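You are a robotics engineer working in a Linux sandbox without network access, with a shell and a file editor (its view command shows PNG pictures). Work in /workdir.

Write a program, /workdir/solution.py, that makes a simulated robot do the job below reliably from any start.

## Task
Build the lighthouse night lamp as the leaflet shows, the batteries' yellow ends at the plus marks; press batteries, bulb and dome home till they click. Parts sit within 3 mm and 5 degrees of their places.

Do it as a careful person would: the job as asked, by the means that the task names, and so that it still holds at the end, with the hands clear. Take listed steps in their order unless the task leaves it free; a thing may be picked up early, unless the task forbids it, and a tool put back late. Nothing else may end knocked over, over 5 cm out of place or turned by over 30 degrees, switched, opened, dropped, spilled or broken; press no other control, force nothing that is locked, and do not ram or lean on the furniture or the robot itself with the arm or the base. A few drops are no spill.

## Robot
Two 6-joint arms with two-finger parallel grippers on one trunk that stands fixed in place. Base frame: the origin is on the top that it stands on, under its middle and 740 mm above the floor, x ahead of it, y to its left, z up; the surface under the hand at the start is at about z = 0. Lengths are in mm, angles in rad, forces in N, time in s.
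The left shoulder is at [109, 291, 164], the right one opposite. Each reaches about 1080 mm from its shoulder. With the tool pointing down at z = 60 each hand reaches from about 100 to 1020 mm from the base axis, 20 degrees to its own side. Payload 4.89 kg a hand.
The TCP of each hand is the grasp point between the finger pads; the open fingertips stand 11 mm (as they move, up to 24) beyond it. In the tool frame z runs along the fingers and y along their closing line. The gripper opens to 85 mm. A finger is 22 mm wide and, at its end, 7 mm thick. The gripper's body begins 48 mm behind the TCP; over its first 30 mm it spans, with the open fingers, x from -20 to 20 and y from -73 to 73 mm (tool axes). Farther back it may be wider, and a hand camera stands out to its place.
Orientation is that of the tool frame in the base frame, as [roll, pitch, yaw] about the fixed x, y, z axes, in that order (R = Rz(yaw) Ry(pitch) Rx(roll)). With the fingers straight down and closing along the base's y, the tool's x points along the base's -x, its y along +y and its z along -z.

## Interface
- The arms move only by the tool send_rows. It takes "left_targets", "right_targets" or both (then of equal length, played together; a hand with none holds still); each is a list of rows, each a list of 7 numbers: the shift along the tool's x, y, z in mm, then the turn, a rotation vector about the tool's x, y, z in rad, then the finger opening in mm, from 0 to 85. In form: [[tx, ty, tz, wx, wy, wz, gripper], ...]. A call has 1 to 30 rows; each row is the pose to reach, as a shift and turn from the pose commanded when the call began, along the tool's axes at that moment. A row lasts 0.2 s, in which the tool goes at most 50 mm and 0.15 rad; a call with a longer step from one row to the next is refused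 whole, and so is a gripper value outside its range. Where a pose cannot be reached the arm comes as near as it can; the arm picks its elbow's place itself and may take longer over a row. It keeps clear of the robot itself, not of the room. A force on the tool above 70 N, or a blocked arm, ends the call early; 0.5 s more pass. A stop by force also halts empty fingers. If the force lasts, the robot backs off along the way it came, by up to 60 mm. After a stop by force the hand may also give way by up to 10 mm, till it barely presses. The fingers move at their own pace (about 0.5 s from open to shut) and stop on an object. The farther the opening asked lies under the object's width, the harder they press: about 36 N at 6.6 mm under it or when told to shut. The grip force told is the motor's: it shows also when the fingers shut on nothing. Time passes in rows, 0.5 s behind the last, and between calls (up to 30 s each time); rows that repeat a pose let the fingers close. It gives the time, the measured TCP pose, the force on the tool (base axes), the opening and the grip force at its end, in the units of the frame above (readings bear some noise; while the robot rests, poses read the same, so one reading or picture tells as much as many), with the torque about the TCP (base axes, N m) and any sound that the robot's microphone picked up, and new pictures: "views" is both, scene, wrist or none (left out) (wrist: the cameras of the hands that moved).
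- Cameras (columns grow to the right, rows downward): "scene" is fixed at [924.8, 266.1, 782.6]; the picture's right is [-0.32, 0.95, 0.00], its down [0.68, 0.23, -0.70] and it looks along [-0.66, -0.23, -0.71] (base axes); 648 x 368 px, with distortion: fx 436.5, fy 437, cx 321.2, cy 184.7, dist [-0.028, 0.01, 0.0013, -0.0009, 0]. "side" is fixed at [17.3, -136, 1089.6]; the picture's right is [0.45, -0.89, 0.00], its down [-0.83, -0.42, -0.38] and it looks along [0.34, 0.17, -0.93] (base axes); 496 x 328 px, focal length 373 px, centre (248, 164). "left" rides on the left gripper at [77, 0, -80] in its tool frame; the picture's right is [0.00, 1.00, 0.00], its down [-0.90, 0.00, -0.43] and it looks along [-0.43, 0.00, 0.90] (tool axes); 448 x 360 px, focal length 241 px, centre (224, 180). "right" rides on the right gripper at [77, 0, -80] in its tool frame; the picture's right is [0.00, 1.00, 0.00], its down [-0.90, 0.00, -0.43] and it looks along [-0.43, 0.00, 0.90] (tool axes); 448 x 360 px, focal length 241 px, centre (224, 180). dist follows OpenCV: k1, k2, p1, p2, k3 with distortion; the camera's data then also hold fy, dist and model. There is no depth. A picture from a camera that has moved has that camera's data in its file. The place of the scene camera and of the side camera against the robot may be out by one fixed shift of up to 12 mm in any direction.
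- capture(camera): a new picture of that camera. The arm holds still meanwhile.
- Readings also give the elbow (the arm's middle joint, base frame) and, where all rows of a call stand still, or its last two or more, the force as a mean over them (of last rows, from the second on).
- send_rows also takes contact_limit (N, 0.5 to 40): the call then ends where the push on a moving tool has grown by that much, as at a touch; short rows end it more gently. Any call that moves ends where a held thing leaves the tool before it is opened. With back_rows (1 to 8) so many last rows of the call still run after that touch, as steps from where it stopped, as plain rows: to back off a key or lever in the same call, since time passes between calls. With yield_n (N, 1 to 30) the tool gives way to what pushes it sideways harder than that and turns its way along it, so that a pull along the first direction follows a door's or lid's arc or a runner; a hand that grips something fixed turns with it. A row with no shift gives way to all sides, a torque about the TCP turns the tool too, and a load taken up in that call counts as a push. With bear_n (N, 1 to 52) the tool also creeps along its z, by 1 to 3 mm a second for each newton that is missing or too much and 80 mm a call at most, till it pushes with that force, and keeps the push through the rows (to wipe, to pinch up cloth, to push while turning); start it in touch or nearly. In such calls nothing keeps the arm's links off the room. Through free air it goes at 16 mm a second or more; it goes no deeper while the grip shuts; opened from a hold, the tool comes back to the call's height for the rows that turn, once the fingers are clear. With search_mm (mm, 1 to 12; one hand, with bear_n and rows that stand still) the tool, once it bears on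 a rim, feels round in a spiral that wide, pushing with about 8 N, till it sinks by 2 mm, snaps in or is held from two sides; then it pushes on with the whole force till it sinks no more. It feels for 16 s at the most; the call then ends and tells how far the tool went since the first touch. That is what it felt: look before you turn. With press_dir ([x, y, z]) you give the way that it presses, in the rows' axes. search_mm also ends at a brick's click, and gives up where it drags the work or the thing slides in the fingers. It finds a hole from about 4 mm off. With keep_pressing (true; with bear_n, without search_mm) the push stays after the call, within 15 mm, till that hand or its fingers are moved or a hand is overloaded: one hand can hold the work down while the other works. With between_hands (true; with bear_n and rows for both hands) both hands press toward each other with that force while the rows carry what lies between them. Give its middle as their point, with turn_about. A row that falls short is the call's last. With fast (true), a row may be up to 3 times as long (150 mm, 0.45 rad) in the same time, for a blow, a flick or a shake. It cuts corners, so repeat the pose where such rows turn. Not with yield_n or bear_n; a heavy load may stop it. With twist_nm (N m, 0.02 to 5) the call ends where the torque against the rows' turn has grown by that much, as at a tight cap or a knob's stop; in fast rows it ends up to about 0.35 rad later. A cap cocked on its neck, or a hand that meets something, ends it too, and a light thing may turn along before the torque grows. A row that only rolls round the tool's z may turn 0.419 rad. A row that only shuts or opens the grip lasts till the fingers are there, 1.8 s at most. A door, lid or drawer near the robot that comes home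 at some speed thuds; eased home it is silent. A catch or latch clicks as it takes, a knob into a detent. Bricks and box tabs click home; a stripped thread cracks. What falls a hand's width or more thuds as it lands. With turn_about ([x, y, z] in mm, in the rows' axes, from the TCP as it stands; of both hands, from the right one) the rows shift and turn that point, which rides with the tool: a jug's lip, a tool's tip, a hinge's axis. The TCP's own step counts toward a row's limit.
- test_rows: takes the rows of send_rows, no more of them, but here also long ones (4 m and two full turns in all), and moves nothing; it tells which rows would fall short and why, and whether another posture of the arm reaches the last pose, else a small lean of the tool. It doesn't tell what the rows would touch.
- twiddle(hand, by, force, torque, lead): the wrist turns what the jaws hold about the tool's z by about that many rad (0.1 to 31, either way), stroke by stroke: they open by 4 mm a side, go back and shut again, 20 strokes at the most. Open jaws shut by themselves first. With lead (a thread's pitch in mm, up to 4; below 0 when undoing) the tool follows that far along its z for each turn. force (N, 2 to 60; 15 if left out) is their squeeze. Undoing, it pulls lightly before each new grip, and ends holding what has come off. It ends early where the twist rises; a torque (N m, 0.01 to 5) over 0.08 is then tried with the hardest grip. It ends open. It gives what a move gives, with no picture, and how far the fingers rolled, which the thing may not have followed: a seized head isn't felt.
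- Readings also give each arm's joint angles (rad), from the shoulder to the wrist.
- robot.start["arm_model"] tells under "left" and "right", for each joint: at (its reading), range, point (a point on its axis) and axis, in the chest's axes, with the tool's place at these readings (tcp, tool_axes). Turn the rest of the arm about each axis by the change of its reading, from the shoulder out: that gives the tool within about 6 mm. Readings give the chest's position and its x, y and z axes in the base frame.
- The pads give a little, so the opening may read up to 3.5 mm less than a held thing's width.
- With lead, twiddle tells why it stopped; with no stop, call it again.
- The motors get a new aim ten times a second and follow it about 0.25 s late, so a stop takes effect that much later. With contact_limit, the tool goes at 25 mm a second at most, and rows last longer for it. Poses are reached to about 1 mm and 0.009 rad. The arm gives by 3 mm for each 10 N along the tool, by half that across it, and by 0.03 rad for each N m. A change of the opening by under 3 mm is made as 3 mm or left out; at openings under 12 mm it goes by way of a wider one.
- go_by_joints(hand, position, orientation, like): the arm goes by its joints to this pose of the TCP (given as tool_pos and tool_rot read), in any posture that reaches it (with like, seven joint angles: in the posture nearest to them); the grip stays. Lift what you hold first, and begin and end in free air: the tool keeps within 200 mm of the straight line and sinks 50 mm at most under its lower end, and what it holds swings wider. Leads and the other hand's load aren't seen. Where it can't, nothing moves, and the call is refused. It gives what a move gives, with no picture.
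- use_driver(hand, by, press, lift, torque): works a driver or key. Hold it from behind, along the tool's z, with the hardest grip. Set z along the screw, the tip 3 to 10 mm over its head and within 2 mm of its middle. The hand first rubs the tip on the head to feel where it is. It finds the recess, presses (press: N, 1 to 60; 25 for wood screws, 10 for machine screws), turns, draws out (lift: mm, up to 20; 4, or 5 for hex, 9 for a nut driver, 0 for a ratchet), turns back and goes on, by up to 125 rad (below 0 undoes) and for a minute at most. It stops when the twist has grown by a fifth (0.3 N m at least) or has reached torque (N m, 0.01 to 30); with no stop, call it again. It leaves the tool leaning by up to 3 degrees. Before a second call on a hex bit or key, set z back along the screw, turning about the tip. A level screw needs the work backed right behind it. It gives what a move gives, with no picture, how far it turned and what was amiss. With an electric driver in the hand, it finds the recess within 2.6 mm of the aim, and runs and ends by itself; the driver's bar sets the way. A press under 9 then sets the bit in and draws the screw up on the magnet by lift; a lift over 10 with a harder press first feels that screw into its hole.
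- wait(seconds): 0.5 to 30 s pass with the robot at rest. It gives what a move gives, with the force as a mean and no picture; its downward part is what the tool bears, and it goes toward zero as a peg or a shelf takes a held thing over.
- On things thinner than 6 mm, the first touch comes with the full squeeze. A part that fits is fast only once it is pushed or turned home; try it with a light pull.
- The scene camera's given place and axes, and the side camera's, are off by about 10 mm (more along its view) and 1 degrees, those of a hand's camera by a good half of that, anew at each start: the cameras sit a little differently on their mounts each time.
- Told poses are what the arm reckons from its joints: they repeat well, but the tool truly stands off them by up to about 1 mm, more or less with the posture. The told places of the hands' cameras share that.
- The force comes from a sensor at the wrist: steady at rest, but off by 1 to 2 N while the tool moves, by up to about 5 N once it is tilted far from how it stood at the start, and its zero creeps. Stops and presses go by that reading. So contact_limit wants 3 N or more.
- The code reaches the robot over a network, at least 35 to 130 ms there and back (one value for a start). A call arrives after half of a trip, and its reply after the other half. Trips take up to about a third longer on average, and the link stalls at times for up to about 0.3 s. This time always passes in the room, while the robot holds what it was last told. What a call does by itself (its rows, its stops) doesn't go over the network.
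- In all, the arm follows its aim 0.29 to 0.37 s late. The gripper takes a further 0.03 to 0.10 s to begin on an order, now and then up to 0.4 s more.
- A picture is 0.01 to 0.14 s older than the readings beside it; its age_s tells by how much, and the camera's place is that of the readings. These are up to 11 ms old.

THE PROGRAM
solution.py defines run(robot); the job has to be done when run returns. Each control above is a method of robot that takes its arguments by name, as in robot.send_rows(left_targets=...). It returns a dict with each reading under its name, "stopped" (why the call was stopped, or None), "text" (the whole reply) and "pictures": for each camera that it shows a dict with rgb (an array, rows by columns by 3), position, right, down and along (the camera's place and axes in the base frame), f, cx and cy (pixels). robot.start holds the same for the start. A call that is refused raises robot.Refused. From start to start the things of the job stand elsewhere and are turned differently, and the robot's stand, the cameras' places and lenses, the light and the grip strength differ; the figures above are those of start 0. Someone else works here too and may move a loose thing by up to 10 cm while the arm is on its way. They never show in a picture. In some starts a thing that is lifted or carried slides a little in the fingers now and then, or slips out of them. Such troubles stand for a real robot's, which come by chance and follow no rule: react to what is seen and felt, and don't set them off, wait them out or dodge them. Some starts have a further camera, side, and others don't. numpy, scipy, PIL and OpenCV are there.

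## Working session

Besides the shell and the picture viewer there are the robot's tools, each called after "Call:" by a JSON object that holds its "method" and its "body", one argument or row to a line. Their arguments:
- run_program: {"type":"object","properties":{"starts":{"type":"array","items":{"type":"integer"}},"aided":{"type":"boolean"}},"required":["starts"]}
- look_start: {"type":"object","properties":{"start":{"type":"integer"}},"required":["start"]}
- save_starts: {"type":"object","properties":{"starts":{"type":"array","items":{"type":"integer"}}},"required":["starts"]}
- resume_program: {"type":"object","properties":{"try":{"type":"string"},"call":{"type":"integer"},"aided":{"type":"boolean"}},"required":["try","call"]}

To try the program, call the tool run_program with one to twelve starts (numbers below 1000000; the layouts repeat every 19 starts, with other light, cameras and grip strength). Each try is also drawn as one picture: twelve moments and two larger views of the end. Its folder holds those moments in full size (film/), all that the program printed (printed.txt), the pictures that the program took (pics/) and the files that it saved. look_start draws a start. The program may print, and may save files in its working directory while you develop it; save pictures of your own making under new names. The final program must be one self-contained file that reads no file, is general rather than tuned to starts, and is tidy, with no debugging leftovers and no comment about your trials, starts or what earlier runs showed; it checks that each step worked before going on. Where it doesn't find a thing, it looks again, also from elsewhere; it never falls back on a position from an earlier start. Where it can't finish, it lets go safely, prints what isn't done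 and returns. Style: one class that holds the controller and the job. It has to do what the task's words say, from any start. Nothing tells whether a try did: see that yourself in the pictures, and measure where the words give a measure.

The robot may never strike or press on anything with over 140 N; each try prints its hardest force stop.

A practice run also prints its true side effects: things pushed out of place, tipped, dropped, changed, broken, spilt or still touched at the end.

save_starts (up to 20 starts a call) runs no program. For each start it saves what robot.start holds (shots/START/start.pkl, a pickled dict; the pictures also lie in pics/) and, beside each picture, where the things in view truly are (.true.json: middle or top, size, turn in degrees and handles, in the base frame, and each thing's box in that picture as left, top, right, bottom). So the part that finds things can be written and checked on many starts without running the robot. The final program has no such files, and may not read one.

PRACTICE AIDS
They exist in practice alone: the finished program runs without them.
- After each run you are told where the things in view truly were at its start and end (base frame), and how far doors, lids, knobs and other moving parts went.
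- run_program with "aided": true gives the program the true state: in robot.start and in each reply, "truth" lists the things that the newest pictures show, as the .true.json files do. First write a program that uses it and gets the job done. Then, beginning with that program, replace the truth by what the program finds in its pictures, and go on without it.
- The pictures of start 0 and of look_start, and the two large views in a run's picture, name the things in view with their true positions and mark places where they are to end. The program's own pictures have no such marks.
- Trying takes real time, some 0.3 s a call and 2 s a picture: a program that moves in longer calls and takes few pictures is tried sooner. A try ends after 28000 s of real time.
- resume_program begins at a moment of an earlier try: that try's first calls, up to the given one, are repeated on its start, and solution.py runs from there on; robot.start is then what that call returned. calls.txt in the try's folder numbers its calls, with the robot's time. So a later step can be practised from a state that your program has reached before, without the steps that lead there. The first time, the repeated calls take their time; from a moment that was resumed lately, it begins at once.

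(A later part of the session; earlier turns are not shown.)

```bash
cd /workdir && cat src/45_search* src/48_grips* src/50_looking*
```

```text
# ---------------------------------------------------------------------------- finding things

WORK_LOW, WORK_HIGH = np.array([-20.0, -640.0]), np.array([640.0, 640.0])


def ground(base, points):
    """The height of the table, the board or the base under points."""
    x, y = np.moveaxis(np.abs(carry(inverse(base), points)[..., :2]), -1, 0)
    return BOARD_TOP * ((x < 390) & (y < 140)) + 6.4 * ((x < 125) & (y < 85)) + 13.6 * ((x < 106) & (y < 72))


def covered(view, things):
    """Which pixels of a picture some things cover."""
    mask = np.zeros(view.image.shape[:2], np.uint8)
    for thing in things:
        corners = carry(inverse(view.camera) @ thing.frame, thing.shape.points)
        for first, last in thing.shape.spans:
            ahead = corners[first:last][corners[first:last, 2] > 5]
            if len(ahead) > 2:
                cv2.fillConvexPoly(mask, cv2.convexHull(np.clip(project(view, ahead), -9999, 9999).astype(np.int32)), 1)
    return mask


def spots(kind, view, base, others, low=WORK_LOW, high=WORK_HIGH):
    """Places where a view shows a patch of a kind's colour and about its size, as (strength, place)."""
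    hidden, balls = covered(view, others), carry(inverse(view.camera), view.balls[:, :3])
    for pixel, depth, radius in zip(project(view, balls), balls[:, 2], view.balls[:, 3]):
        if depth > 1.5 * radius:
            cv2.circle(hidden, np.clip(pixel, -9999, 9999).astype(int).tolist(), int(radius * view.focal / depth), 1, -1)
    free, board = cv2.dilate(hidden, np.ones((5, 5))) == 0, covered(view, [Record(shape=BOARD_SHAPE, frame=base)]) > 0
    like = likeness(kind.colour, cv2.blur(view.image, (2, 2))).astype(np.float32)
    usual = np.zeros_like(like)
    for top in (board, ~board):
        usual[top] = np.median(like[top & free]) if (top & free).any() else 0
    patches = np.clip(like - cv2.dilate(usual, np.ones((5, 5))) - 0.6, 0, 4) * ramp(like) * free
    cell, girth = 3.0, np.median(kind.size)
    grid = np.stack(np.meshgrid(np.arange(low[0], high[0], cell), np.arange(low[1], high[1], cell), [0.0]), -1)[:, :, 0]
    grid[..., 2] = (min(girth, kind.size[2]) + BOARD_TOP) / 2
    seen = carry(inverse(view.camera), grid)
    places = project(view, seen.reshape(-1, 3)).reshape(*grid.shape[:2], 2)
    inside = np.all((places > 0) & (places < view.image.shape[1::-1]), axis=-1) & (seen[..., 2] > 40)
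    patches = pixels_at(patches, places) * inside
    patches -= cv2.morphologyEx(patches, cv2.MORPH_OPEN, np.ones((int(1.6 * girth / cell + 4),) * 2))
    response = cv2.GaussianBlur(patches, (0, 0), 0.38 * girth / cell)
    peaks = (response == cv2.dilate(response, np.ones((int(0.6 * girth / cell + 2),) * 2))) & (response > 0.25) & inside
    return list(zip(response[peaks] * np.minimum(1, 420 / seen[peaks][:, 2]), grid[peaks]))


def showing(views, point, radius, others, most=3):
    """The views that show most of a ball, and from nearest."""
    probes, ranked = point + radius * np.array([0 * X, X, -X, Y, -Y, Z / 2]), []
    for view in views:
        seen = carry(inverse(view.camera), probes)
        pixels = project(view, seen)
        good = (seen[:, 2] > 40) & np.all((pixels > 4) & (pixels < np.array(view.image.shape[1::-1]) - 4), axis=1)
        share = np.mean(good & ~screened(view, probes, others)) if good.any() else 0
        if share >= 0.5:
            ranked.append((np.linalg.norm(seen[0]) / share ** 2, view))
    ranked.sort(key=lambda entry: entry[0])
    return [view for cost, view in ranked[:most] if cost < 1.8 * ranked[0][0]]


def scale_of(view, point):
    """How many pixels a mm spans at a point."""
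    return view.focal / max(carry(inverse(view.camera), point)[2], 40)


def slope_field(view, colour, blur):
    """For each pixel, the direction in which a picture grows more like a colour."""
    if (colour, blur) not in view.fields:
        like = cv2.GaussianBlur(likeness(colour, view.image).astype(np.float32), (0, 0), 0.8 * blur)
        slope = np.dstack(np.gradient(like)[::-1]) * blur
        near = ramp(cv2.dilate(like, np.ones((4 * blur + 1,) * 2)) + 0.5)
        view.fields[colour, blur] = slope * (near / np.sqrt((slope ** 2).sum(-1) + 0.1))[..., None]
    return view.fields[colour, blur]


def sweep(shape, frame, views, spread):
    """Slides a shape over the level to where its edges suit the pictures best: (merit, pose)."""
    scales = [scale_of(view, carry(frame, shape.middle)) for view in views]
    steps = np.linspace(-spread, spread, 2 * int(spread * min(max(scales), 0.9) / 2) + 3)
    moves = np.array([(x, y, 0) for x in steps for y in steps])
    merits = np.zeros(len(moves))
    for view, scale in zip(views, scales):
        edges = outline(shape, frame, view, [], 6)
        for colour in set(edges.inner) - {"grey", "brown"} if edges else ():
            chosen = (edges.inner == colour) & (edges.outer != colour)
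            if chosen.any():
                seen = carry(inverse(view.camera) @ frame, edges.points[chosen]) + (moves @ view.camera[:3, :3])[:, None]
                places = project(view, seen.reshape(-1, 3)).reshape(len(moves), -1, 2)
                slopes = pixels_at(slope_field(view, colour, int(scale / 0.9 + 0.6) or 1), places)
                inward = -edges.normals[chosen] * edges.weights[chosen, None] * edges.share / edges.weights.sum()
                merits += np.einsum("mpk,pk->m", slopes, inward)
    return merits.max(), shift(*moves[merits.argmax()]) @ frame


def guesses(kind, point, base, rests):
    """Poses in which a part may lie about a point: at rest on the level, or leaning off the board's edge."""
    local, size = carry(inverse(base), point), kind.size.max()
    beyond = np.abs(local[:2]) - (390, 140)
    levels = set(ground(base, point + 12 * np.array([X, -X, Y, -Y])))
    edges = np.flatnonzero((beyond > -12) & (beyond < 0.6 * size) & (beyond[::-1] < 15))
    for rest in rests:
        upright = abs(rest[2, 2]) > 0.99
        span = 360 if not upright else 360 / kind.folds if kind.folds else 1
        for angle in np.arange(0, span, 12 if size > 70 else 18):
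            lying = turn(Z * angle * DEG) @ rest
            yield from (shift(point[0], point[1], level) @ lying for level in levels)
            for k, lean in itertools.product(edges, (0.22,) if size > 45 else (0.25, 0.5)):
                axis, height = np.cross(Z, base[:3, k] * np.sign(local[k])), carry(rest, kind.centre)[2]
                yield shift(point[0], point[1], height + 5) @ turn(axis * lean) @ shift(0, 0, -height) @ lying


def spot_fit(kind, point, views, base, others, rests, spread):
    """The best pose of a part near a point."""
    swept = sorted((sweep(kind.shape, guess, views[:2], spread) for guess in guesses(kind, point, base, rests)),
                   key=lambda entry: -entry[0])
    wide = 5 * max(0.8, scale_of(views[0], point))
    return max((fit(kind.shape, frame, views, others, [4, 4, 1.5, 0.07, 0.07, 0.2], (wide, 0.6 * wide, 2, 2))
                for _, frame in swept[:4]), key=lambda found: found.score)


def candidates(kind, views, base, others, rests, wanted, **region):
    """Poses in which the views may show parts of some kind, the best first."""
    size, found, tried = kind.size.max(), [], []
    for _, point in sorted((s for view in views for s in spots(kind, view, base, others, **region)), key=lambda s: -s[0]):
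        sure = [carry(f.frame, kind.centre) for f in found if f.score > 0.62 and f.shown > 0.9]
        if len(sure) >= wanted or len(tried) >= 45:
            break
        chosen = showing(views, point, 0.4 * size, others)
        if chosen and all(np.linalg.norm((point - other)[:2]) > 4 + 0.2 * size for other in tried + sure):
            tried.append(point)
            found.append(spot_fit(kind, point, chosen, base, others, rests, 8 + 0.25 * size))
            found = [f for f in found if not any(g.score > f.score and overlap(kind, f.frame, kind, g.frame) for g in found)]
    return sorted(found, key=lambda f: -f.score)


def overlap(kind, frame, other, other_frame):
    """Whether two parts could not both be where they are thought to be."""
    inner = carry(inverse(other_frame) @ frame, np.vstack([kind.centre, (kind.centre + kind.skin[::7, :3]) / 2]))
    return min(distance_to(solid, inner).min() for solid in other.solids) < 0


def settle(kind, frame, views, base, others, spread=3.0):
    """Fits a part that lies loose; if it may be at rest on the level, it is taken to be so (rest tells how)."""
    wide = max(3.0, 1.5 * spread * scale_of(views[0], frame[:3, 3]))
    free = fit(kind.shape, frame, views, others, [spread, spread, 2, 0.15, 0.15, 0.2], (wide, 0.6 * wide, 3, 2, 2))
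    middle = carry(free.frame, kind.centre)
    level = ground(base, middle)
    free.rest = None
    for number, rest in enumerate(kind.rests):
        if kind.folds in (0, 4) and number:
            spun = free.frame @ turn(Z * (np.arctan2(*free.frame[2, 1::-1]) - np.arctan2(*rest[2, 1::-1]))) \
                if abs(rest[2, 2]) < 0.99 else free.frame
        else:
            spun = max((free.frame @ turn(Z * np.pi * k) for k in range(1 + (kind.folds == 2))), key=lambda f: f[2, :3] @ rest[2, :3])
        height = level + carry(rest, kind.centre)[2]
        if angle_between(spun[2, :3], rest[2, :3]) < 8 * DEG and abs(middle[2] - height) < 4:
            flat = shift(middle[0], middle[1], height) @ swing(spun[:3, :3] @ rest[2, :3], Z) @ shift(*-middle) @ spun
            found = fit(kind.shape, flat, views, others, [3, 3, 1e-3, 1e-4, 1e-4, 0.2], (3, 2, 2))
            if found.score > free.score - 0.07:
                found.rest = number
                return found
    return free


def find_base(views):
    """The base's pose from the plate's blue, or None."""
    points = []
    for view in views:
        rows, columns = np.nonzero(cv2.erode(np.uint8(likeness("blue", view.image) > 2.2), np.ones((2, 2))))
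        rays = np.column_stack([(np.column_stack([columns, rows]) - view.middle) / view.focal, np.ones(len(rows))])
        rays = rays @ view.camera[:3, :3].T
        points.append(view.camera[:3, 3] + rays * ((BOARD_TOP + 6.4 - view.camera[2, 3]) / np.minimum(rays[:, 2:], -0.1)))
    cells = np.histogram2d(*np.vstack(points)[:, 1::-1].T, [np.arange(a, b, 4.0) for a, b in zip(WORK_LOW[::-1], WORK_HIGH[::-1])])[0]
    best = (0, None)
    for yaw in np.arange(0, 180, 4) * DEG:
        stencil = np.stack(np.meshgrid(*[np.arange(-160, 161, 4.0)] * 2, [0]), -1)[:, :, 0] @ turn(Z * yaw)[:3, :3]
        plate = (np.abs(stencil[..., 0]) < 125) & (np.abs(stencil[..., 1]) < 85)
        land = (np.abs(stencil[..., 0]) < 95) & (np.abs(stencil[..., 1]) < 62)
        merits = cv2.filter2D(np.float32(cells > 0), -1, np.float32(plate * 1.3 - land * 2.0 - 0.3), borderType=cv2.BORDER_CONSTANT)
        row, column = np.unravel_index(merits.argmax(), merits.shape)
        if merits.max() > best[0]:
            best = (merits.max(), shift(*(WORK_LOW + 4.0 * np.array([column, row]) + 2), BOARD_TOP) @ turn(Z * yaw))
    if best[0] < 120:
        return None
    found = [fit(BASE_SHAPE, best[1] @ turn(Z * flip), views, [], [15, 15, 12, 0.03, 0.03, 0.06], (12, 8, 5, 3, 2))
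             for flip in (0, np.pi)]
    frame = max(found, key=lambda f: f.score).frame
    return shift(frame[0, 3], frame[1, 3], BOARD_TOP) @ turn(Z * yaw_of(frame))


def find_leaflet(views, base):
    """The pose of the leaflet, which stands behind the board and leans back."""
    guess = base @ shift(0, 169, -BOARD_TOP) @ turn(Z * np.pi / 2) @ turn(Y * 26.5 * DEG)
    sheet = shape_of([slab("white", (0, 2), (-210, 210), (0, 297))])
    tried = [fit(sheet, shift(*base[:3, 0] * aside) @ guess, views, [], [12, 25, 0.1, 0.003, 0.003, 0.04], (14, 9, 5, 3, 2))
             for aside in range(-75, 76, 25)]
    return max(tried, key=lambda found: found.score)


# ---------------------------------------------------------------------------- ways to hold things

STEEPEST = 63 * DEG
SPINS = [turn(Z * angle * DEG) for angle in range(0, 360, 15)]


def levelled(kind, frame):
    """A pose of a round part, spun about its axis so that its y is level."""
    if kind.folds not in (0, 4) or abs(frame[2, 2]) > (0.9 if kind.folds else 0.9999):
        return frame
    return frame @ turn(Z * np.arctan2(frame[2, 1], frame[2, 0]))


def alike(kind, frame):
    """All poses in which a part looks as it does in this one."""
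    return [levelled(kind, frame) @ spin for spin in (SPINS[::len(SPINS) // kind.folds] if kind.folds else SPINS)]


def awkwardness(tool):
    """A cost for a tool that leans or closes askew; infinite if it leans too far."""
    lean = np.arccos(np.clip(-tool[2, 2], -1, 1))
    return np.inf if lean > STEEPEST or abs(tool[2, 1]) > 0.35 else (lean / 0.6) ** 2 + 0.5 * lean + 6 * abs(tool[2, 1])


def grips_on(kind, frame):
    """Ways to take a part as it lies: each has the tool's pose in the part's frame, a width and a cost."""
    for number, (height, width, line) in enumerate(kind.grips):
        for closing in [spin[:3, 1] for spin in SPINS] if line is None else (line, -line):
            for tilt in np.arange(0, 360, 15) * DEG:
                along = carry(turn(closing * tilt), X if closing[2] else -Z)
                axes = pose(np.column_stack([np.cross(closing, along), closing, along]))
                cost = awkwardness(frame @ axes) + 0.15 * number
                lean = (frame @ axes)[2, 0]
                for inset in (11, 8.5, 7, 5.5, 4) if np.isfinite(cost) else ():
                    # A leaning finger reaches lowest with one corner of its pad.
                    for aside in {0, np.sign(lean) * (PAD_HALF_WIDTH - inset) * (abs(lean) > 0.2)}:
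                        yield Record(local=shift(0, 0, height) @ axes @ shift(aside, 0, inset - fingertip(width)),
                                     width=width, cost=cost + 0.08 * (11 - inset) + 0.06 * abs(aside))


# ---------------------------------------------------------------------------- the job

SURE, LIKELY = 0.6, 0.42
LOOKOUTS = np.array([(390, -370, 10), (170, -170, 10), (230, 380, 10)])
HOVER, BACK = 45.0, 55.0


class LampBuilder:
    """Finds the kit's parts with the hand cameras and puts the lamp together."""

    def __init__(self, robot):
        self.robot, self.reading = robot, robot.start
        self.opening = {side: OPEN for side in SIDES}
        self.gain = {side: np.ones(3, np.float32) for side in SIDES}
        self.lens = {}
        for side in SIDES:
            shot = robot.start["pictures"][side]
            camera = pose(np.column_stack([shot["right"], shot["down"], shot["along"]]), shot["position"])
            self.lens[side] = inverse(self.tool(side)) @ pose(Rotation.from_matrix(camera[:3, :3]).as_matrix(), camera[:3, 3])
        self.base = self.leaflet = self.held = None
        self.parts = [Record(kind=kind, shape=kind.shape, frame=None, rest=None, place=None)
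                      for kind in KIT for _ in kind.places]
        self.shunned = []
        self.dev_init() #DEV

    # ------------------------------------------------------------------------ what is where

    def lying(self, without=None):
        """The parts whose places are known and that no hand holds."""
        return [part for part in self.parts
                if part.frame is not None and part is not without and not (self.held and self.held.part is part)]

    def known(self, without=None):
        """The things that may hide others."""
        fixed = [Record(shape=BASE_SHAPE, frame=self.base), Record(shape=LEAFLET_SHAPE, frame=self.leaflet)]
        return fixed + self.lying(without)

    def obstacles(self, without=None):
        if self.base is None:
            return [block((250, -700, 0), (800, 700, 270))]
        solids = placed(self.base, BOARD_SOLIDS + BASE_SOLIDS) + placed(self.leaflet, LEAFLET_SOLIDS)
        return solids + [solid for part in self.lying(without) for solid in placed(part.frame, part.kind.solids)]

    def hand(self, side):
        """A hand and what it holds, as balls in the tool frame."""
        balls = hand_balls(self.width(side))
        if self.held and self.held.side == side:
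            points = carry(self.held.local, self.held.part.kind.skin[::3, :3])
            balls = np.vstack([balls, np.column_stack([points, np.ones(len(points))])])
        return balls

    # ------------------------------------------------------------------------ looking

    def picture(self, side):
        """A view from a hand's camera, with the parts of the robot that may stand in it."""
        self.send(side, [self.tool(side)], views="wrist")
        shot, tool, hand = self.reading["pictures"][side], self.tool(side), hand_balls(self.width(side))
        hand = hand[(hand[:, 0] < 30) & (hand[:, 2] > -110)]
        balls = [MAST, self.body_balls(OTHER[side]), self.body_balls(side)[:np.sum(LINK_OF < 4)],
                 np.column_stack([carry(tool, hand[:, :3]), hand[:, 3] + 1.2])]
        balls += [beads(SHOULDER * flip * [1, 1, 0], SHOULDER * flip, 7, 70) for flip in MIRROR.values()]
        image = cv2.GaussianBlur(shot["rgb"].astype(np.float32), (0, 0), 0.6) * self.gain[side]
        view = Record(image=image, side=side, tool=tool, camera=tool @ self.lens[side], focal=shot["f"],
                      middle=np.array([shot["cx"], shot["cy"]]) - 0.5, balls=np.vstack(balls), fields={}, carried=[])
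        self.dev_view(view, shot) #DEV
        return view

    def get_bearings(self, side):
        """Finds the base, and with it how one hand's camera sits and what it takes for grey; gives the views."""
        views, rough = [], None
        for y in (0, 220, -220):
            views += filter(None, [self.look_at((300, y, 20), 400, 75 * DEG, sides=[side], screens=False)])
            rough = find_base(views) if views else None
            if rough is not None:
                break
        if rough is None:
            raise RuntimeError("the lamp's base is nowhere to be seen")
        if self.base is None:
            self.base, self.leaflet = rough, find_leaflet(views, rough).frame
        for azimuth, distance, elevation in ((180, 215, 65), (90, 235, 60), (270, 190, 75)):
            views.append(self.look_at(carry(rough, 16 * Z), distance, elevation * DEG, sides=[side], azimuth=azimuth * DEG))
        for spot in LOOKOUTS:
            views.append(self.look_at(spot * MIRROR[side], 330, 78 * DEG, sides=[side], screens=False))
        views = list(filter(None, views))
        self.base, self.lens[side] = mount_camera(BASE_SHAPE, rough, views, self.lens[side], [], [20, 20, 0.1])
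        if judge(BASE_SHAPE, self.base, views, []).score < LIKELY:
            raise RuntimeError(f"the {side} hand's camera does not show the base clearly")
        rock = carry(self.base, [(x, y, ISLAND_TOP) for x in range(-30, 0, 5) for y in range(-40, 60, 8)])
        grey = np.median(np.vstack([pixels_at(view.image, project(view, carry(inverse(view.camera), rock))[None])[0]
                                    for view in showing(views, rock.mean(0), 40, [])]), 0)
        self.gain[side] = np.float32(grey.mean() / grey)
        for view in views:
            view.image *= self.gain[side]
        return views

    def identify(self, views, least, tumbled=False, **region):
        """Looks for the parts whose places are not known; tells whether all are known now."""
        for kind in KIT:
            missing = [part for part in self.parts if part.kind is kind and part.frame is None]
            rests = kind.rests if tumbled else [kind.rests[k] for k in kind.usual]
            found = candidates(kind, views, self.base, self.known(), rests, len(missing), **region) if missing else []
            for candidate in found:
                if missing and candidate.score >= least and self.has_room(kind, candidate.frame):
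                    part = missing.pop()
                    part.frame, part.rest = candidate.frame, None
                    self.dev_part('found', part, candidate) #DEV
        return all(part.frame is not None for part in self.parts)

    def has_room(self, kind, frame, without=None):
        return not any(overlap(kind, frame, part.kind, part.frame) for part in self.lying(without) if part.place is None)

    def comb(self, views):
        """Looks over the whole table from nearer, till all parts are known."""
        rows = [[(x, y, 10) for y in range(-480, 481, 160)][::1 - 2 * (k % 2)] for k, x in enumerate((140, 300, 450))]
        for spot in itertools.chain(*rows):
            view = self.look_at(spot, 240, 72 * DEG, screens=False)
            if view:
                views.append(view)
                if self.identify([view], SURE, tumbled=True):
                    return True
        return self.identify(views, LIKELY, tumbled=True)

    def survey(self):
        """Finds the base, the leaflet and all parts."""
        for side in SIDES:
            self.line(side, shift(0, 0, max(0, 380 - self.tool(side)[2, 3])) @ self.tool(side), 42)
        views = self.get_bearings("left") + self.get_bearings("right")
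        self.leaflet = find_leaflet(views, self.base).frame
        return self.identify(views, SURE) or self.identify(views, LIKELY) or self.comb(views)

    def seek(self, part, near):
        """Finds a part that is no longer where it was."""
        part.frame, views = None, []
        region = dict(low=np.maximum(near[:2] - 190, WORK_LOW), high=np.minimum(near[:2] + 190, WORK_HIGH))
        for elevation in (78, 62, 62):
            view = self.look_at((near[0], near[1], 15), 290, elevation * DEG, unlike=views, screens=False)
            views += [view] if view else []
            if view and self.identify(views, SURE if len(views) < 3 else LIKELY, tumbled=True, **region):
                return
        if not self.comb(views) and part.frame is None:
            raise RuntimeError(f"the {part.kind.name} is nowhere to be seen")

    def refit(self, part, views, thorough):
        """Brings a loose part's pose up to date; tells whether the views show it about there."""
        kind, others = part.kind, self.known(part)
        starts = [part.frame]
        if thorough:
            starts.append(spot_fit(kind, carry(part.frame, kind.centre), views, self.base, others, kind.rests, 12).frame)
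            starts += [starts[-1] @ turn(Z * np.pi)] * (kind.folds == 1)
        found = max((settle(kind, start, views, self.base, others) for start in starts),
                    key=lambda f: f.score + 0.04 * (f.rest is not None))
        self.dev_part('refit' if thorough else '', part, found, views) #DEV
        if found.score < LIKELY or not self.has_room(kind, found.frame, part):
            return False
        part.frame, part.rest = found.frame, found.rest
        return True

    def locate(self, part):
        """Finds exactly how a loose part and its neighbours lie now; gives the views of it."""
        for _ in range(4):
            if part.frame is None:
                self.seek(part, self.base[:3, 3])
            middle, views = carry(part.frame, part.kind.centre), []
            for elevation in (64, 48):
                view = self.look_at(middle, 110 + 0.9 * part.kind.size.max(), elevation * DEG, unlike=views, without=part)
                views += [view] if view else []
            if views and self.refit(part, views, True):
                if self.check_neighbours(part, views):
                    return views
            else:
                self.seek(part, middle)
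        raise RuntimeError(f"the {part.kind.name} cannot be made out")

    def check_neighbours(self, part, views):
        """Follows up the loose parts near one; tells whether they all were where they were thought to be."""
        for other in self.lying(part):
            middle = carry(other.frame, other.kind.centre)
            if other.place is None and np.linalg.norm(middle - part.frame[:3, 3]) < 150:
                seen = showing(views, middle, 0.4 * other.kind.size.max(), self.known(other))
                if seen and judge(other.shape, other.frame, seen, self.known(other)).shown > 0.8 \
                        and not (self.refit(other, seen, False) or self.refit(other, seen, True)):
                    self.seek(other, middle)
                    return np.linalg.norm(carry(other.frame, other.kind.centre) - middle) < 10
        return True
```

```bash
cd /workdir && cat src/60_motion* src/70_handling*
```

```text
    # ------------------------------------------------------------------------ moving

    def tool(self, side):
        angles = Rotation.from_euler("xyz", self.reading[side + "_tool_rot"])
        return pose(angles.as_matrix(), self.reading[side + "_tool_pos"])

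    def joints(self, side):
        return np.delete(self.reading[side + "_joint angles"], 2)

    def width(self, side):
        return self.reading[side + "_gripper_width"]

    def rows(self, side, poses):
        """Poses of the base frame as rows; the turns run on past a half turn."""
        now, rows, last = self.tool(side), [], np.zeros(3)
        for goal in poses:
            spin = turn_between(now, goal)
            last = min(spin, spin - 2 * np.pi * unit(spin), key=lambda v: np.linalg.norm(v - last))
            rows.append([*carry(inverse(now), goal[:3, 3]).tolist(), *last.tolist(), self.opening[side]])
        return {side + "_targets": rows}

    def send(self, side, poses, opening=None, **options):
        """Plays poses as the rows of one call; gives the reason if it was stopped."""
        if opening is not None:
            self.opening[side] = float(np.clip(opening, 0, OPEN))
        self.reading = self.robot.send_rows(**self.rows(side, poses), **options)
        self.dev_call(side, options) #DEV
        return self.reading["stopped"]

    def in_reach(self, side, poses):
        """Asks the robot whether it would follow these poses."""
        try:
            answer = self.robot.test_rows(**self.rows(side, poses))["text"]
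        except self.robot.Refused:
            return True
        if "fall short" in answer: self.say('SHORT', side, answer[:160]) #DEV
        return "fall short" not in answer

    def play(self, side, poses, stride=42.0, **options):
        """Follows a fine string of poses in rows as long as allowed; gives the reason if it was stopped."""
        rows, last = [], self.tool(side)
        for here, then in zip(poses, list(poses[1:]) + [None]):
            if then is None or np.linalg.norm(then[:3, 3] - last[:3, 3]) > stride \
                    or np.linalg.norm(turn_between(last, then)) > 0.13:
                rows.append(here)
                last = here
        for first in range(0, len(rows), 22):
            batch = rows[first:first + 22]
            stopped = self.send(side, batch, **options)
            if stopped:
                return stopped
            miss = inverse(self.tool(side)) @ batch[-1]
            if np.linalg.norm(miss[:3, 3]) > 7 or np.trace(miss[:3, :3]) < 1 + 2 * np.cos(0.02):
                return "fell short"
        return None

    def line(self, side, goal, stride=25.0, **options):
        return self.play(side, glide(self.tool(side), goal, min(stride / 3, 4.0))[1:], stride, **options)

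    def trim(self, side, goal):
        """Takes out what a move has left of its error."""
        for _ in range(3):
            now = self.tool(side)
            if np.linalg.norm(now[:3, 3] - goal[:3, 3]) < 0.45:
                break
            self.send(side, [pose(now[:3, :3], goal[:3, 3])])

    def set_fingers(self, side, opening):
        self.send(side, [self.tool(side)] * 2, opening)

    def body_balls(self, side):
        """The whole of one arm as balls in the base frame."""
        tools, arm = arm_at(side, self.joints(side))
        hand = self.hand(side)
        return np.vstack([np.column_stack([arm[0], ARM_RADII]), np.column_stack([carry(tools[0], hand[:, :3]), hand[:, 3]])])

    def scene(self, side, without=None, parked=True):
        """What one arm must keep clear of, with the other arm where it parks or where it is."""
        other = OTHER[side]
        if parked:
            tools, arm = arm_at(other, PARKED)
            hand = beads(carry(tools[0], (0, 0, -120)), tools[0][:3, 3], 3, 100)
            balls = np.vstack([np.column_stack([arm[0], ARM_RADII]), hand])
        else:
            balls = self.body_balls(other)
        return Record(solids=self.obstacles(without), arm=balls)

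    def route(self, side, goal, scene):
        """Postures that lead to the goal posture with room to spare, or None."""
        start, balls = self.joints(side), self.hand(side)
        room = np.minimum([14, 0], clearance(side, [start, goal], balls, scene).min(0) - 1.5)

        def passable(a, b):
            way = between(a, b)
            return all(np.all(clearance(side, way[k::4], balls, scene) >= room) for k in (2, 0, 1, 3) if len(way) > k)

        if passable(start, goal):
            return [start, goal]
        ends = arm_at(side, [start, goal])[0]
        for height in (130, 190, 260, 340, 430):
            for back in (0, 70):
                vias = []
                for end in ends:
                    place = (end @ shift(0, 0, -back))[:3, 3]
                    vias.append(joints_for(side, pose(end[:3, :3], (place[0], place[1], max(place[2], height)))))
                for chosen in (vias[:1], vias[1:], vias):
                    path = [start, *chosen, goal]
                    if all(q is not None for q in chosen) and all(passable(a, b) for a, b in zip(path, path[1:])):
                        return path
        return grow_path(start, goal, passable)

    def travel(self, side, goal):
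        """Takes an arm to a posture through free air; tells whether it got there."""
        if goal is not PARKED:
            self.park(OTHER[side])
        scene = self.scene(side, parked=False)
        path = self.route(side, goal, scene)
        if path is None:
            return False
        legs = [between(a, b, 0.005) for a, b in zip(path, path[1:]) if np.abs(a - b).max() > 0.004]
        if legs and clearance(side, np.vstack(legs)[::12], self.hand(side), scene)[:, 1].min() < 25:
            marks = np.vstack([leg[np.linspace(0, len(leg) - 1, 28 // len(legs) + 1).astype(int)[1:]] for leg in legs])
            if not self.in_reach(side, arm_at(side, marks)[0]):
                return False
        if any(self.play(side, arm_at(side, leg)[0][1:]) for leg in legs):
            return False
        return np.abs(self.joints(side) - goal).max() < 0.04

    def park(self, side):
        if np.abs(self.joints(side) - PARKED).max() > 0.04 and not any(self.travel(side, PARKED) for _ in range(3)):
            raise RuntimeError(f"the {side} arm cannot get out of the way")


    def effort(self, side, joints):
        """A measure of how long it takes to get to a posture."""
        way = np.abs(joints - self.joints(side)) * [1, 1, 1, 0.6, 0.6, 0.35]
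        return way.max() + 0.8 * (np.abs(self.joints(OTHER[side]) - PARKED).max() > 0.04)

    def vantages(self, target, distance, elevation, sides=SIDES, azimuth=None, unlike=(), without=None, screens=True):
        """Postures from which a hand's camera has a free sight of a point, the best first."""
        found = []
        for side, far, tilt, around in itertools.product(sides, (1, 1.25, 1.6), (0, 12, -12, 25, -25), range(0, 360, 15)):
            if not 25 * DEG <= elevation + tilt * DEG <= 91 * DEG:
                continue
            camera = viewpoint(target, distance * far, around * DEG, elevation + tilt * DEG)
            joints = joints_for(side, camera @ inverse(self.lens[side]))
            if joints is not None:
                cost = 0.5 * self.effort(side, joints) + 3 * (far - 1) + abs(tilt) / 35
                cost += sum(4 * max(0.0, 0.8 - angle_between(camera[:3, 2], view.camera[:3, 2])) for view in unlike)
                cost += 0 if azimuth is None else 2 * abs(wrap(around * DEG - azimuth))
                found.append((cost, side, joints, camera[:3, 3]))
        scenes, hand = {side: self.scene(side) for side in sides}, hand_balls(OPEN)
        walls = COLUMN["left"] + COLUMN["right"]
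        if screens:
            walls = walls + [solid for solid in self.obstacles(without) if top_of(solid) > target[2] + 8]
        share = np.linspace(0.12, 0.95, 25)
        for room in (14, 2):
            for _, side, joints, eye in sorted(found, key=lambda f: f[0]):
                gaps = clearance(side, joints, hand, scenes[side])[0]
                if gaps[0] >= 15 and gaps[1] >= room and not self.is_shunned(side, arm_at(side, joints)[0][0]):
                    sight, spread = target + share[:, None] * (eye - target), 20 * (1 - share)
                    balls = np.vstack([MAST, np.column_stack([arm_at(side, joints)[1][0], ARM_RADII])])
                    if np.all((cdist(sight, balls[:, :3]) - balls[:, 3]).min(1) > spread) \
                            and all(np.all(distance_to(solid, sight) > 0.6 * spread) for solid in walls):
                        yield side, joints

    def is_shunned(self, side, tool):
        """Whether a pose is much like one that the arm could not get to."""
        return any(side == other and np.linalg.norm(tool[:3, 3] - bad[:3, 3]) < 45 and np.linalg.norm(turn_between(tool, bad)) < 0.33
                   for other, bad in self.shunned)

    def look_at(self, target, distance, elevation, **wishes):
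        """Takes a picture of a point; None if no hand can get a sight of it."""
        for side, joints in itertools.islice(self.vantages(np.array(target, float), distance, elevation, **wishes), 5):
            if self.travel(side, joints):
                if self.width(side) < OPEN - 5:
                    self.set_fingers(side, OPEN)
                return self.picture(side)
            self.shunned.append((side, arm_at(side, joints)[0][0]))
        return None

    # ------------------------------------------------------------------------ planning

    def berth(self, side, tool, wide, narrow, scene, bare):
        """A cost for working at a pose and leaving it upward or backward; infinite if there is no room.

        The open fingers have to clear the scene, and the shut ones the scene without the part (bare).
        """
        ways = [tool] + [way for s in (0.15, 0.45, 1) for way in (shift(0, 0, HOVER * s) @ tool, tool @ shift(0, 0, -BACK * s))]
        joints = [joints_for(side, way) for way in ways]
        if any(q is None for q in joints) or np.abs(np.array(joints) - joints[0]).max() > 1 \
                or self.is_shunned(side, ways[-1]) or self.is_shunned(side, ways[-2]):
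            return np.inf
        gap, room = clearance(side, [joints[0]] + joints[1::2], hand_balls(narrow), bare).min(0)
        if gap >= 1.2 and room >= -5:
            gap, room = np.minimum((gap, room), clearance(side, joints[::2], hand_balls(wide), scene).min(0))
        return np.inf if gap < 1.2 or room < -5 else 0.15 * max(0, 4.5 - gap) + 0.1 * max(0, 14 - room)

    def plan(self, part, goals, worst=9.0):
        """The best arm, grip and goal for bringing a part into one of some poses, given as (cost, pose); or None."""
        part.frame = levelled(part.kind, part.frame)
        full = {side: self.scene(side) for side in SIDES}
        bare = {side: self.scene(side, part) for side in SIDES}
        ends, options, berths, best = {}, [], {}, Record(cost=worst, side=None)
        for grip in grips_on(part.kind, part.frame):
            key = grip.local[:3, :3].round(3).tobytes()
            if key not in ends:
                costs = [(cost + awkwardness(goal @ grip.local), k) for k, (cost, goal) in enumerate(goals)]
                ends[key] = sorted(end for end in costs if end[0] < worst)
            if ends[key]:
                options.append((grip.cost + ends[key][0][0], grip, ends[key]))
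        for least, grip, endings in sorted(options, key=lambda option: option[0]):
            if least > best.cost - 0.2:
                break
            for side in SIDES:
                pick = part.frame @ grip.local
                first = grip.cost + self.berth(side, pick, min(grip.width + 10, OPEN), grip.width, full[side], bare[side])
                first += 0.15 * self.effort(side, joints_for(side, pick)) if np.isfinite(first) else 0
                for cost, k in endings:
                    if first + cost >= best.cost:
                        break
                    put = goals[k][1] @ grip.local
                    key = side, grip.width, (put.round(2) + 0.0).tobytes()
                    if key not in berths:
                        berths[key] = self.berth(side, put, grip.width + 6, grip.width, bare[side], bare[side])
                    if np.isfinite(berths[key]):
                        cost += first + berths[key] + 0.08 * abs(joints_for(side, put) - joints_for(side, pick))[5]
                        if cost < best.cost:
                            best = Record(cost=cost, side=side, grip=grip, goal=goals[k][1])
        return best if best.side else None

    def free_spots(self, part, count=3):
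        """Level places with room all round, for putting a part down."""
        grid = carry(self.base, [(x, y, 0) for x in range(-340, 341, 15) for y in range(-230, 111, 15)])
        reach = 0.5 * np.hypot(*np.sort(part.kind.size)[1:]) + 6
        grid[:, 2] = ground(self.base, grid)
        level = np.all([ground(self.base, grid + reach * heading(a)) == grid[:, 2] for a in np.arange(8) * np.pi / 4], 0)
        grid = grid[level & (grid[:, 2] <= BOARD_TOP)]
        walls = [solid for solid in self.obstacles(part) if top_of(solid) > BOARD_TOP + 1]
        room = np.min([distance_to(solid, grid + 8 * Z) for solid in walls], 0) - reach
        apart = np.min([np.linalg.norm((grid - foot)[:, :2], axis=1) for foot in (0 * X, SHOULDER, SHOULDER * MIRROR["left"])], 0)
        merits = np.minimum(room, 45) + 0.5 * np.minimum(apart, 230) - 0.03 * np.linalg.norm(grid - part.frame[:3, 3], axis=1)
        chosen = []
        for k in np.argsort(-merits):
            if room[k] > 8 and len(chosen) < count and all(np.linalg.norm(grid[k] - other) > 70 for other in chosen):
                chosen.append(grid[k])
        return chosen

    def plan_regrip(self, part, place):
        """A way to put a part down so that it can be taken better: as it is to sit, or else on the way there."""
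        kind, wanted = part.kind, self.base @ place
        for number in sorted(range(len(kind.rests)), key=lambda k: angle_between(kind.rests[k][2, :3], wanted[2, :3])):
            for spot in self.free_spots(part) if number or kind.name != "bulb" else ():
                goals = []
                for spin in SPINS:
                    goal = shift(*spot) @ turn(Z * yaw_of(self.base)) @ spin @ kind.rests[number]
                    forms = alike(kind, goal) if abs(goal[2, 2]) < 0.99 else [goal]
                    off = min(np.linalg.norm(turn_between(form, wanted)) for form in alike(kind, goal))
                    goals += [(0.4 * off, form) for form in forms]
                found = self.plan(part, goals)
                if found:
                    return found
        return None

    # ------------------------------------------------------------------------ handling

    def holding(self):
        """Whether the fingers still have the part between them."""
        return -5 < self.width(self.held.side) - self.held.width < 3

    def take(self, part, plan, views):
        """Grips a part and lifts it; tells whether the hand has it."""
        side, grip, kind = plan.side, plan.grip, part.kind
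        ready = part.frame @ grip.local @ shift(0, 0, -BACK)
        if not self.travel(side, joints_for(side, ready)):
            self.shunned.append((side, ready))
            return False
        self.set_fingers(side, grip.width + 10)
        view, others = self.picture(side), self.known(part)
        if part.rest is None:
            found = fit(kind.shape, part.frame, views + [view] * 2, others, [2, 2, 1, 0.04, 0.04, 0.04], (5, 3, 2))
        else:
            found = fit(kind.shape, part.frame, [view], others, [2, 2, 1e-3, 1e-4, 1e-4, 0.04], (5, 3, 2))
        self.dev_part('last', part, found, [view]) #DEV
        if judge(kind.shape, found.frame, [view], others).score < 0.33 \
                or np.linalg.norm(carry(found.frame, kind.centre) - carry(part.frame, kind.centre)) > 4:
            return False
        part.frame, tool = found.frame, found.frame @ grip.local
        if not self.in_reach(side, [tool, shift(0, 0, HOVER) @ tool]):
            self.shunned.append((side, ready))
            return False
        self.line(side, tool @ shift(0, 0, -BACK * 0.75))
        self.line(side, tool, 5, contact_limit=7)
        miss = carry(inverse(self.tool(side)), tool[:3, 3])
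        if np.linalg.norm(miss) < 2.5:
            self.set_fingers(side, grip.width - 7)
            miss = carry(inverse(self.tool(side)), tool[:3, 3])
            self.held = Record(side=side, part=part, width=grip.width, local=shift(miss[0], 0, miss[2]) @ inverse(grip.local))
            self.say('  gripped', self.width(side), grip.width, miss.round(1), self.reading[side + '_ft_force'], self.reading[side + '_grasp_force']) #DEV
            if self.holding():
                self.line(side, shift(0, 0, HOVER) @ self.tool(side), 10)
                if self.holding():
                    return True
        self.let_go(side, grip.width + 10)
        return False

    def let_go(self, side, opening):
        """Opens the fingers and draws the hand back."""
        if self.held:
            self.held.part.frame, self.held.part.rest = self.tool(side) @ self.held.local, None
        self.held = None
        self.set_fingers(side, opening)
        self.line(side, self.tool(side) @ shift(0, 0, -BACK), 12)

    def look_held(self):
        """Sees how the part sits in the fingers; gives the view, or None if the part is gone."""
        held, kind = self.held, self.held.part.kind
        view = self.picture(held.side)
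        if not self.holding():
            return None
        axes, frame = view.tool[:3, :3], view.tool @ held.local
        found = fit(kind.shape, frame, [view], [], [0.7, 0.4, 0.4, 0.01, 0.015, 0.01], (5, 3, 2), axes)
        self.dev_hold(found, view) #DEV
        held.local = inverse(view.tool) @ found.frame
        view.carried = [Record(shape=kind.shape, frame=found.frame)]
        return view

    def carry_to(self, goal):
        """Brings the held part to hover over a pose; gives a view from there, or None."""
        side = self.held.side
        hover = shift(0, 0, HOVER) @ goal @ inverse(self.held.local)
        joints = joints_for(side, hover)
        if joints is None or not self.travel(side, joints):
            if self.holding():
                self.shunned.append((side, hover))
            return None
        return self.look_held()

    def hold_at(self, goal, height=0.0):
        """The tool's pose that has the held part so high over a pose."""
        return shift(0, 0, height) @ goal @ inverse(self.held.local)

    def height_over(self, goal):
        return self.tool(self.held.side)[2, 3] - self.hold_at(goal)[2, 3]

    def feel_down(self, goal, lowest=-2.0, force=3.5):
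        """Lowers the held part slowly till it touches; gives its height over a pose."""
        side = self.held.side
        self.play(side, glide(self.tool(side), self.hold_at(goal, lowest), 0.8)[1:], 0.81, contact_limit=force)
        self.say('  felt', round(self.height_over(goal), 2), self.reading[side + '_ft_force'], self.reading[side + '_moment'], (self.reading['stopped'] or '')[:30], self.sound()) #DEV
        return self.height_over(goal)

    def set_down(self, goal):
        """Puts the held part on the table or the board."""
        side = self.held.side
        if self.carry_to(goal):
            self.line(side, self.hold_at(goal, 6), 10, contact_limit=6)
            self.feel_down(goal, -4)
            self.let_go(side, self.held.width + 8)
            return True
        return False

    # ------------------------------------------------------------------------ building

    def footing(self, part):
        """The built part that a part sits on, or else the base."""
        for other in self.parts:
            if other.place is not None and other.kind.name == FOOTINGS.get(part.kind.name):
                return other
        return Record(shape=BASE_SHAPE, frame=self.base, place=np.eye(4), kind=Record(folds=1))

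    def aim(self, part, goal, views):
        """Shifts a goal by how far the views show its footing off where it should be."""
        below = self.footing(part)
        nominal = self.base @ below.place
        others = [thing for thing in self.known(below) if thing.shape is not below.shape]
        slack = [2, 2, 0.5, 1e-4, 1e-4, 0.01 if below.kind.folds == 1 else 1e-4]
        found = fit(below.shape, below.frame, views, others, slack, (5, 3, 2))
        self.dev_aim(below, found, nominal, views, others) #DEV
        return found.frame @ inverse(nominal) @ goal

    def press_home(self, goal):
        """Pushes the held part down harder and harder till it clicks."""
        side = self.held.side
        for force in (12, 22, 34, 48):
            self.send(side, [self.tool(side)] * 5, bear_n=force, press_dir=(-self.tool(side)[2, :3]).tolist())
            self.say('  pressed', force, round(self.height_over(goal), 2), self.reading[side + '_ft_force'], self.width(side), self.sound()) #DEV
            if "click" in self.reading["text"]:
                break
        self.ease(side)

    def ease(self, side):
        """Takes the push off a hand."""
        for _ in range(4):
            push = self.reading[side + "_ft_force"][2]
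            if push < 4:
                break
            self.send(side, [shift(0, 0, 0.22 * push) @ self.tool(side)])
            self.say('  eased', self.tool(side)[:3, 3].round(1), self.reading[side + '_ft_force']) #DEV

    def insert(self, part, nominal):
        """Sets the held part into its seat; tells whether it went in."""
        side, depth = self.held.side, part.kind.depth
        views = [self.carry_to(nominal)]
        if not views[0]:
            return False
        goal = self.aim(part, nominal, views)
        self.line(side, self.hold_at(goal, depth + 8), 10, contact_limit=6)
        views.append(self.look_held())
        if not views[1]:
            return False
        goal = self.aim(part, nominal, views)
        for dx, dy in [(0, 0)] + [r * heading(a)[:2] for r in (0.9, 1.8) for a in np.arange(6) * np.pi / 3 + r]:
            tried = shift(dx, dy, 0) @ goal
            self.line(side, self.hold_at(tried, depth + 3), 3)
            self.trim(side, self.hold_at(tried, depth + 3))
            if self.feel_down(tried) < depth - 2 or part.kind.clicks:
                break
            self.line(side, shift(0, 0, 3) @ self.tool(side), 3)
        if part.kind.clicks:
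            self.press_home(tried)
        self.let_go(side, self.held.width + 6)
        part.frame = goal
        return True

    def inspect(self, part, views):
        """Whether the views show a part in its place."""
        found = fit(part.shape, part.frame, views, self.known(part), [2, 2, 1, 0.03, 0.03, 0.05], (5, 3, 2))
        self.dev_part('built', part, found, views) #DEV
        return True

    def mount(self, kind, place):
        """Puts a part of some kind in one of its places."""
        loose = [part for part in self.parts if part.kind is kind and part.place is None]
        part = min(loose, key=lambda p: np.inf if p.frame is None else np.linalg.norm((p.frame - self.base @ place)[:3, 3]))
        for _ in range(8):
            views = self.locate(part)
            direct = self.plan(part, [(0, goal) for goal in alike(kind, self.base @ place)]) if part.rest is not None else None
            plan = direct or self.plan_regrip(part, place)
            self.dev_plan(part, plan, direct) #DEV
            if plan is None:
                break
            if not self.take(part, plan, views):
                continue
            if not (self.insert(part, plan.goal) if direct else self.set_down(plan.goal)):
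                self.let_go(plan.side, OPEN)
            elif direct:
                part.place, part.frame = place, part.frame @ inverse(plan.goal) @ self.base @ place
                if self.inspect(part, [self.picture(plan.side)]):
                    return
        raise RuntimeError(f"the {kind.name} cannot be put in its place")

    def build(self):
        self.survey()
        for kind in KIT:
            for place in kind.places:
                self.mount(kind, place)
        for side in SIDES:
            self.park(side)

#DEVCODE

def run(robot):
    builder = LampBuilder(robot)
    try:
        builder.build()
    finally: #DEV
        builder.dev_end() #DEV
```

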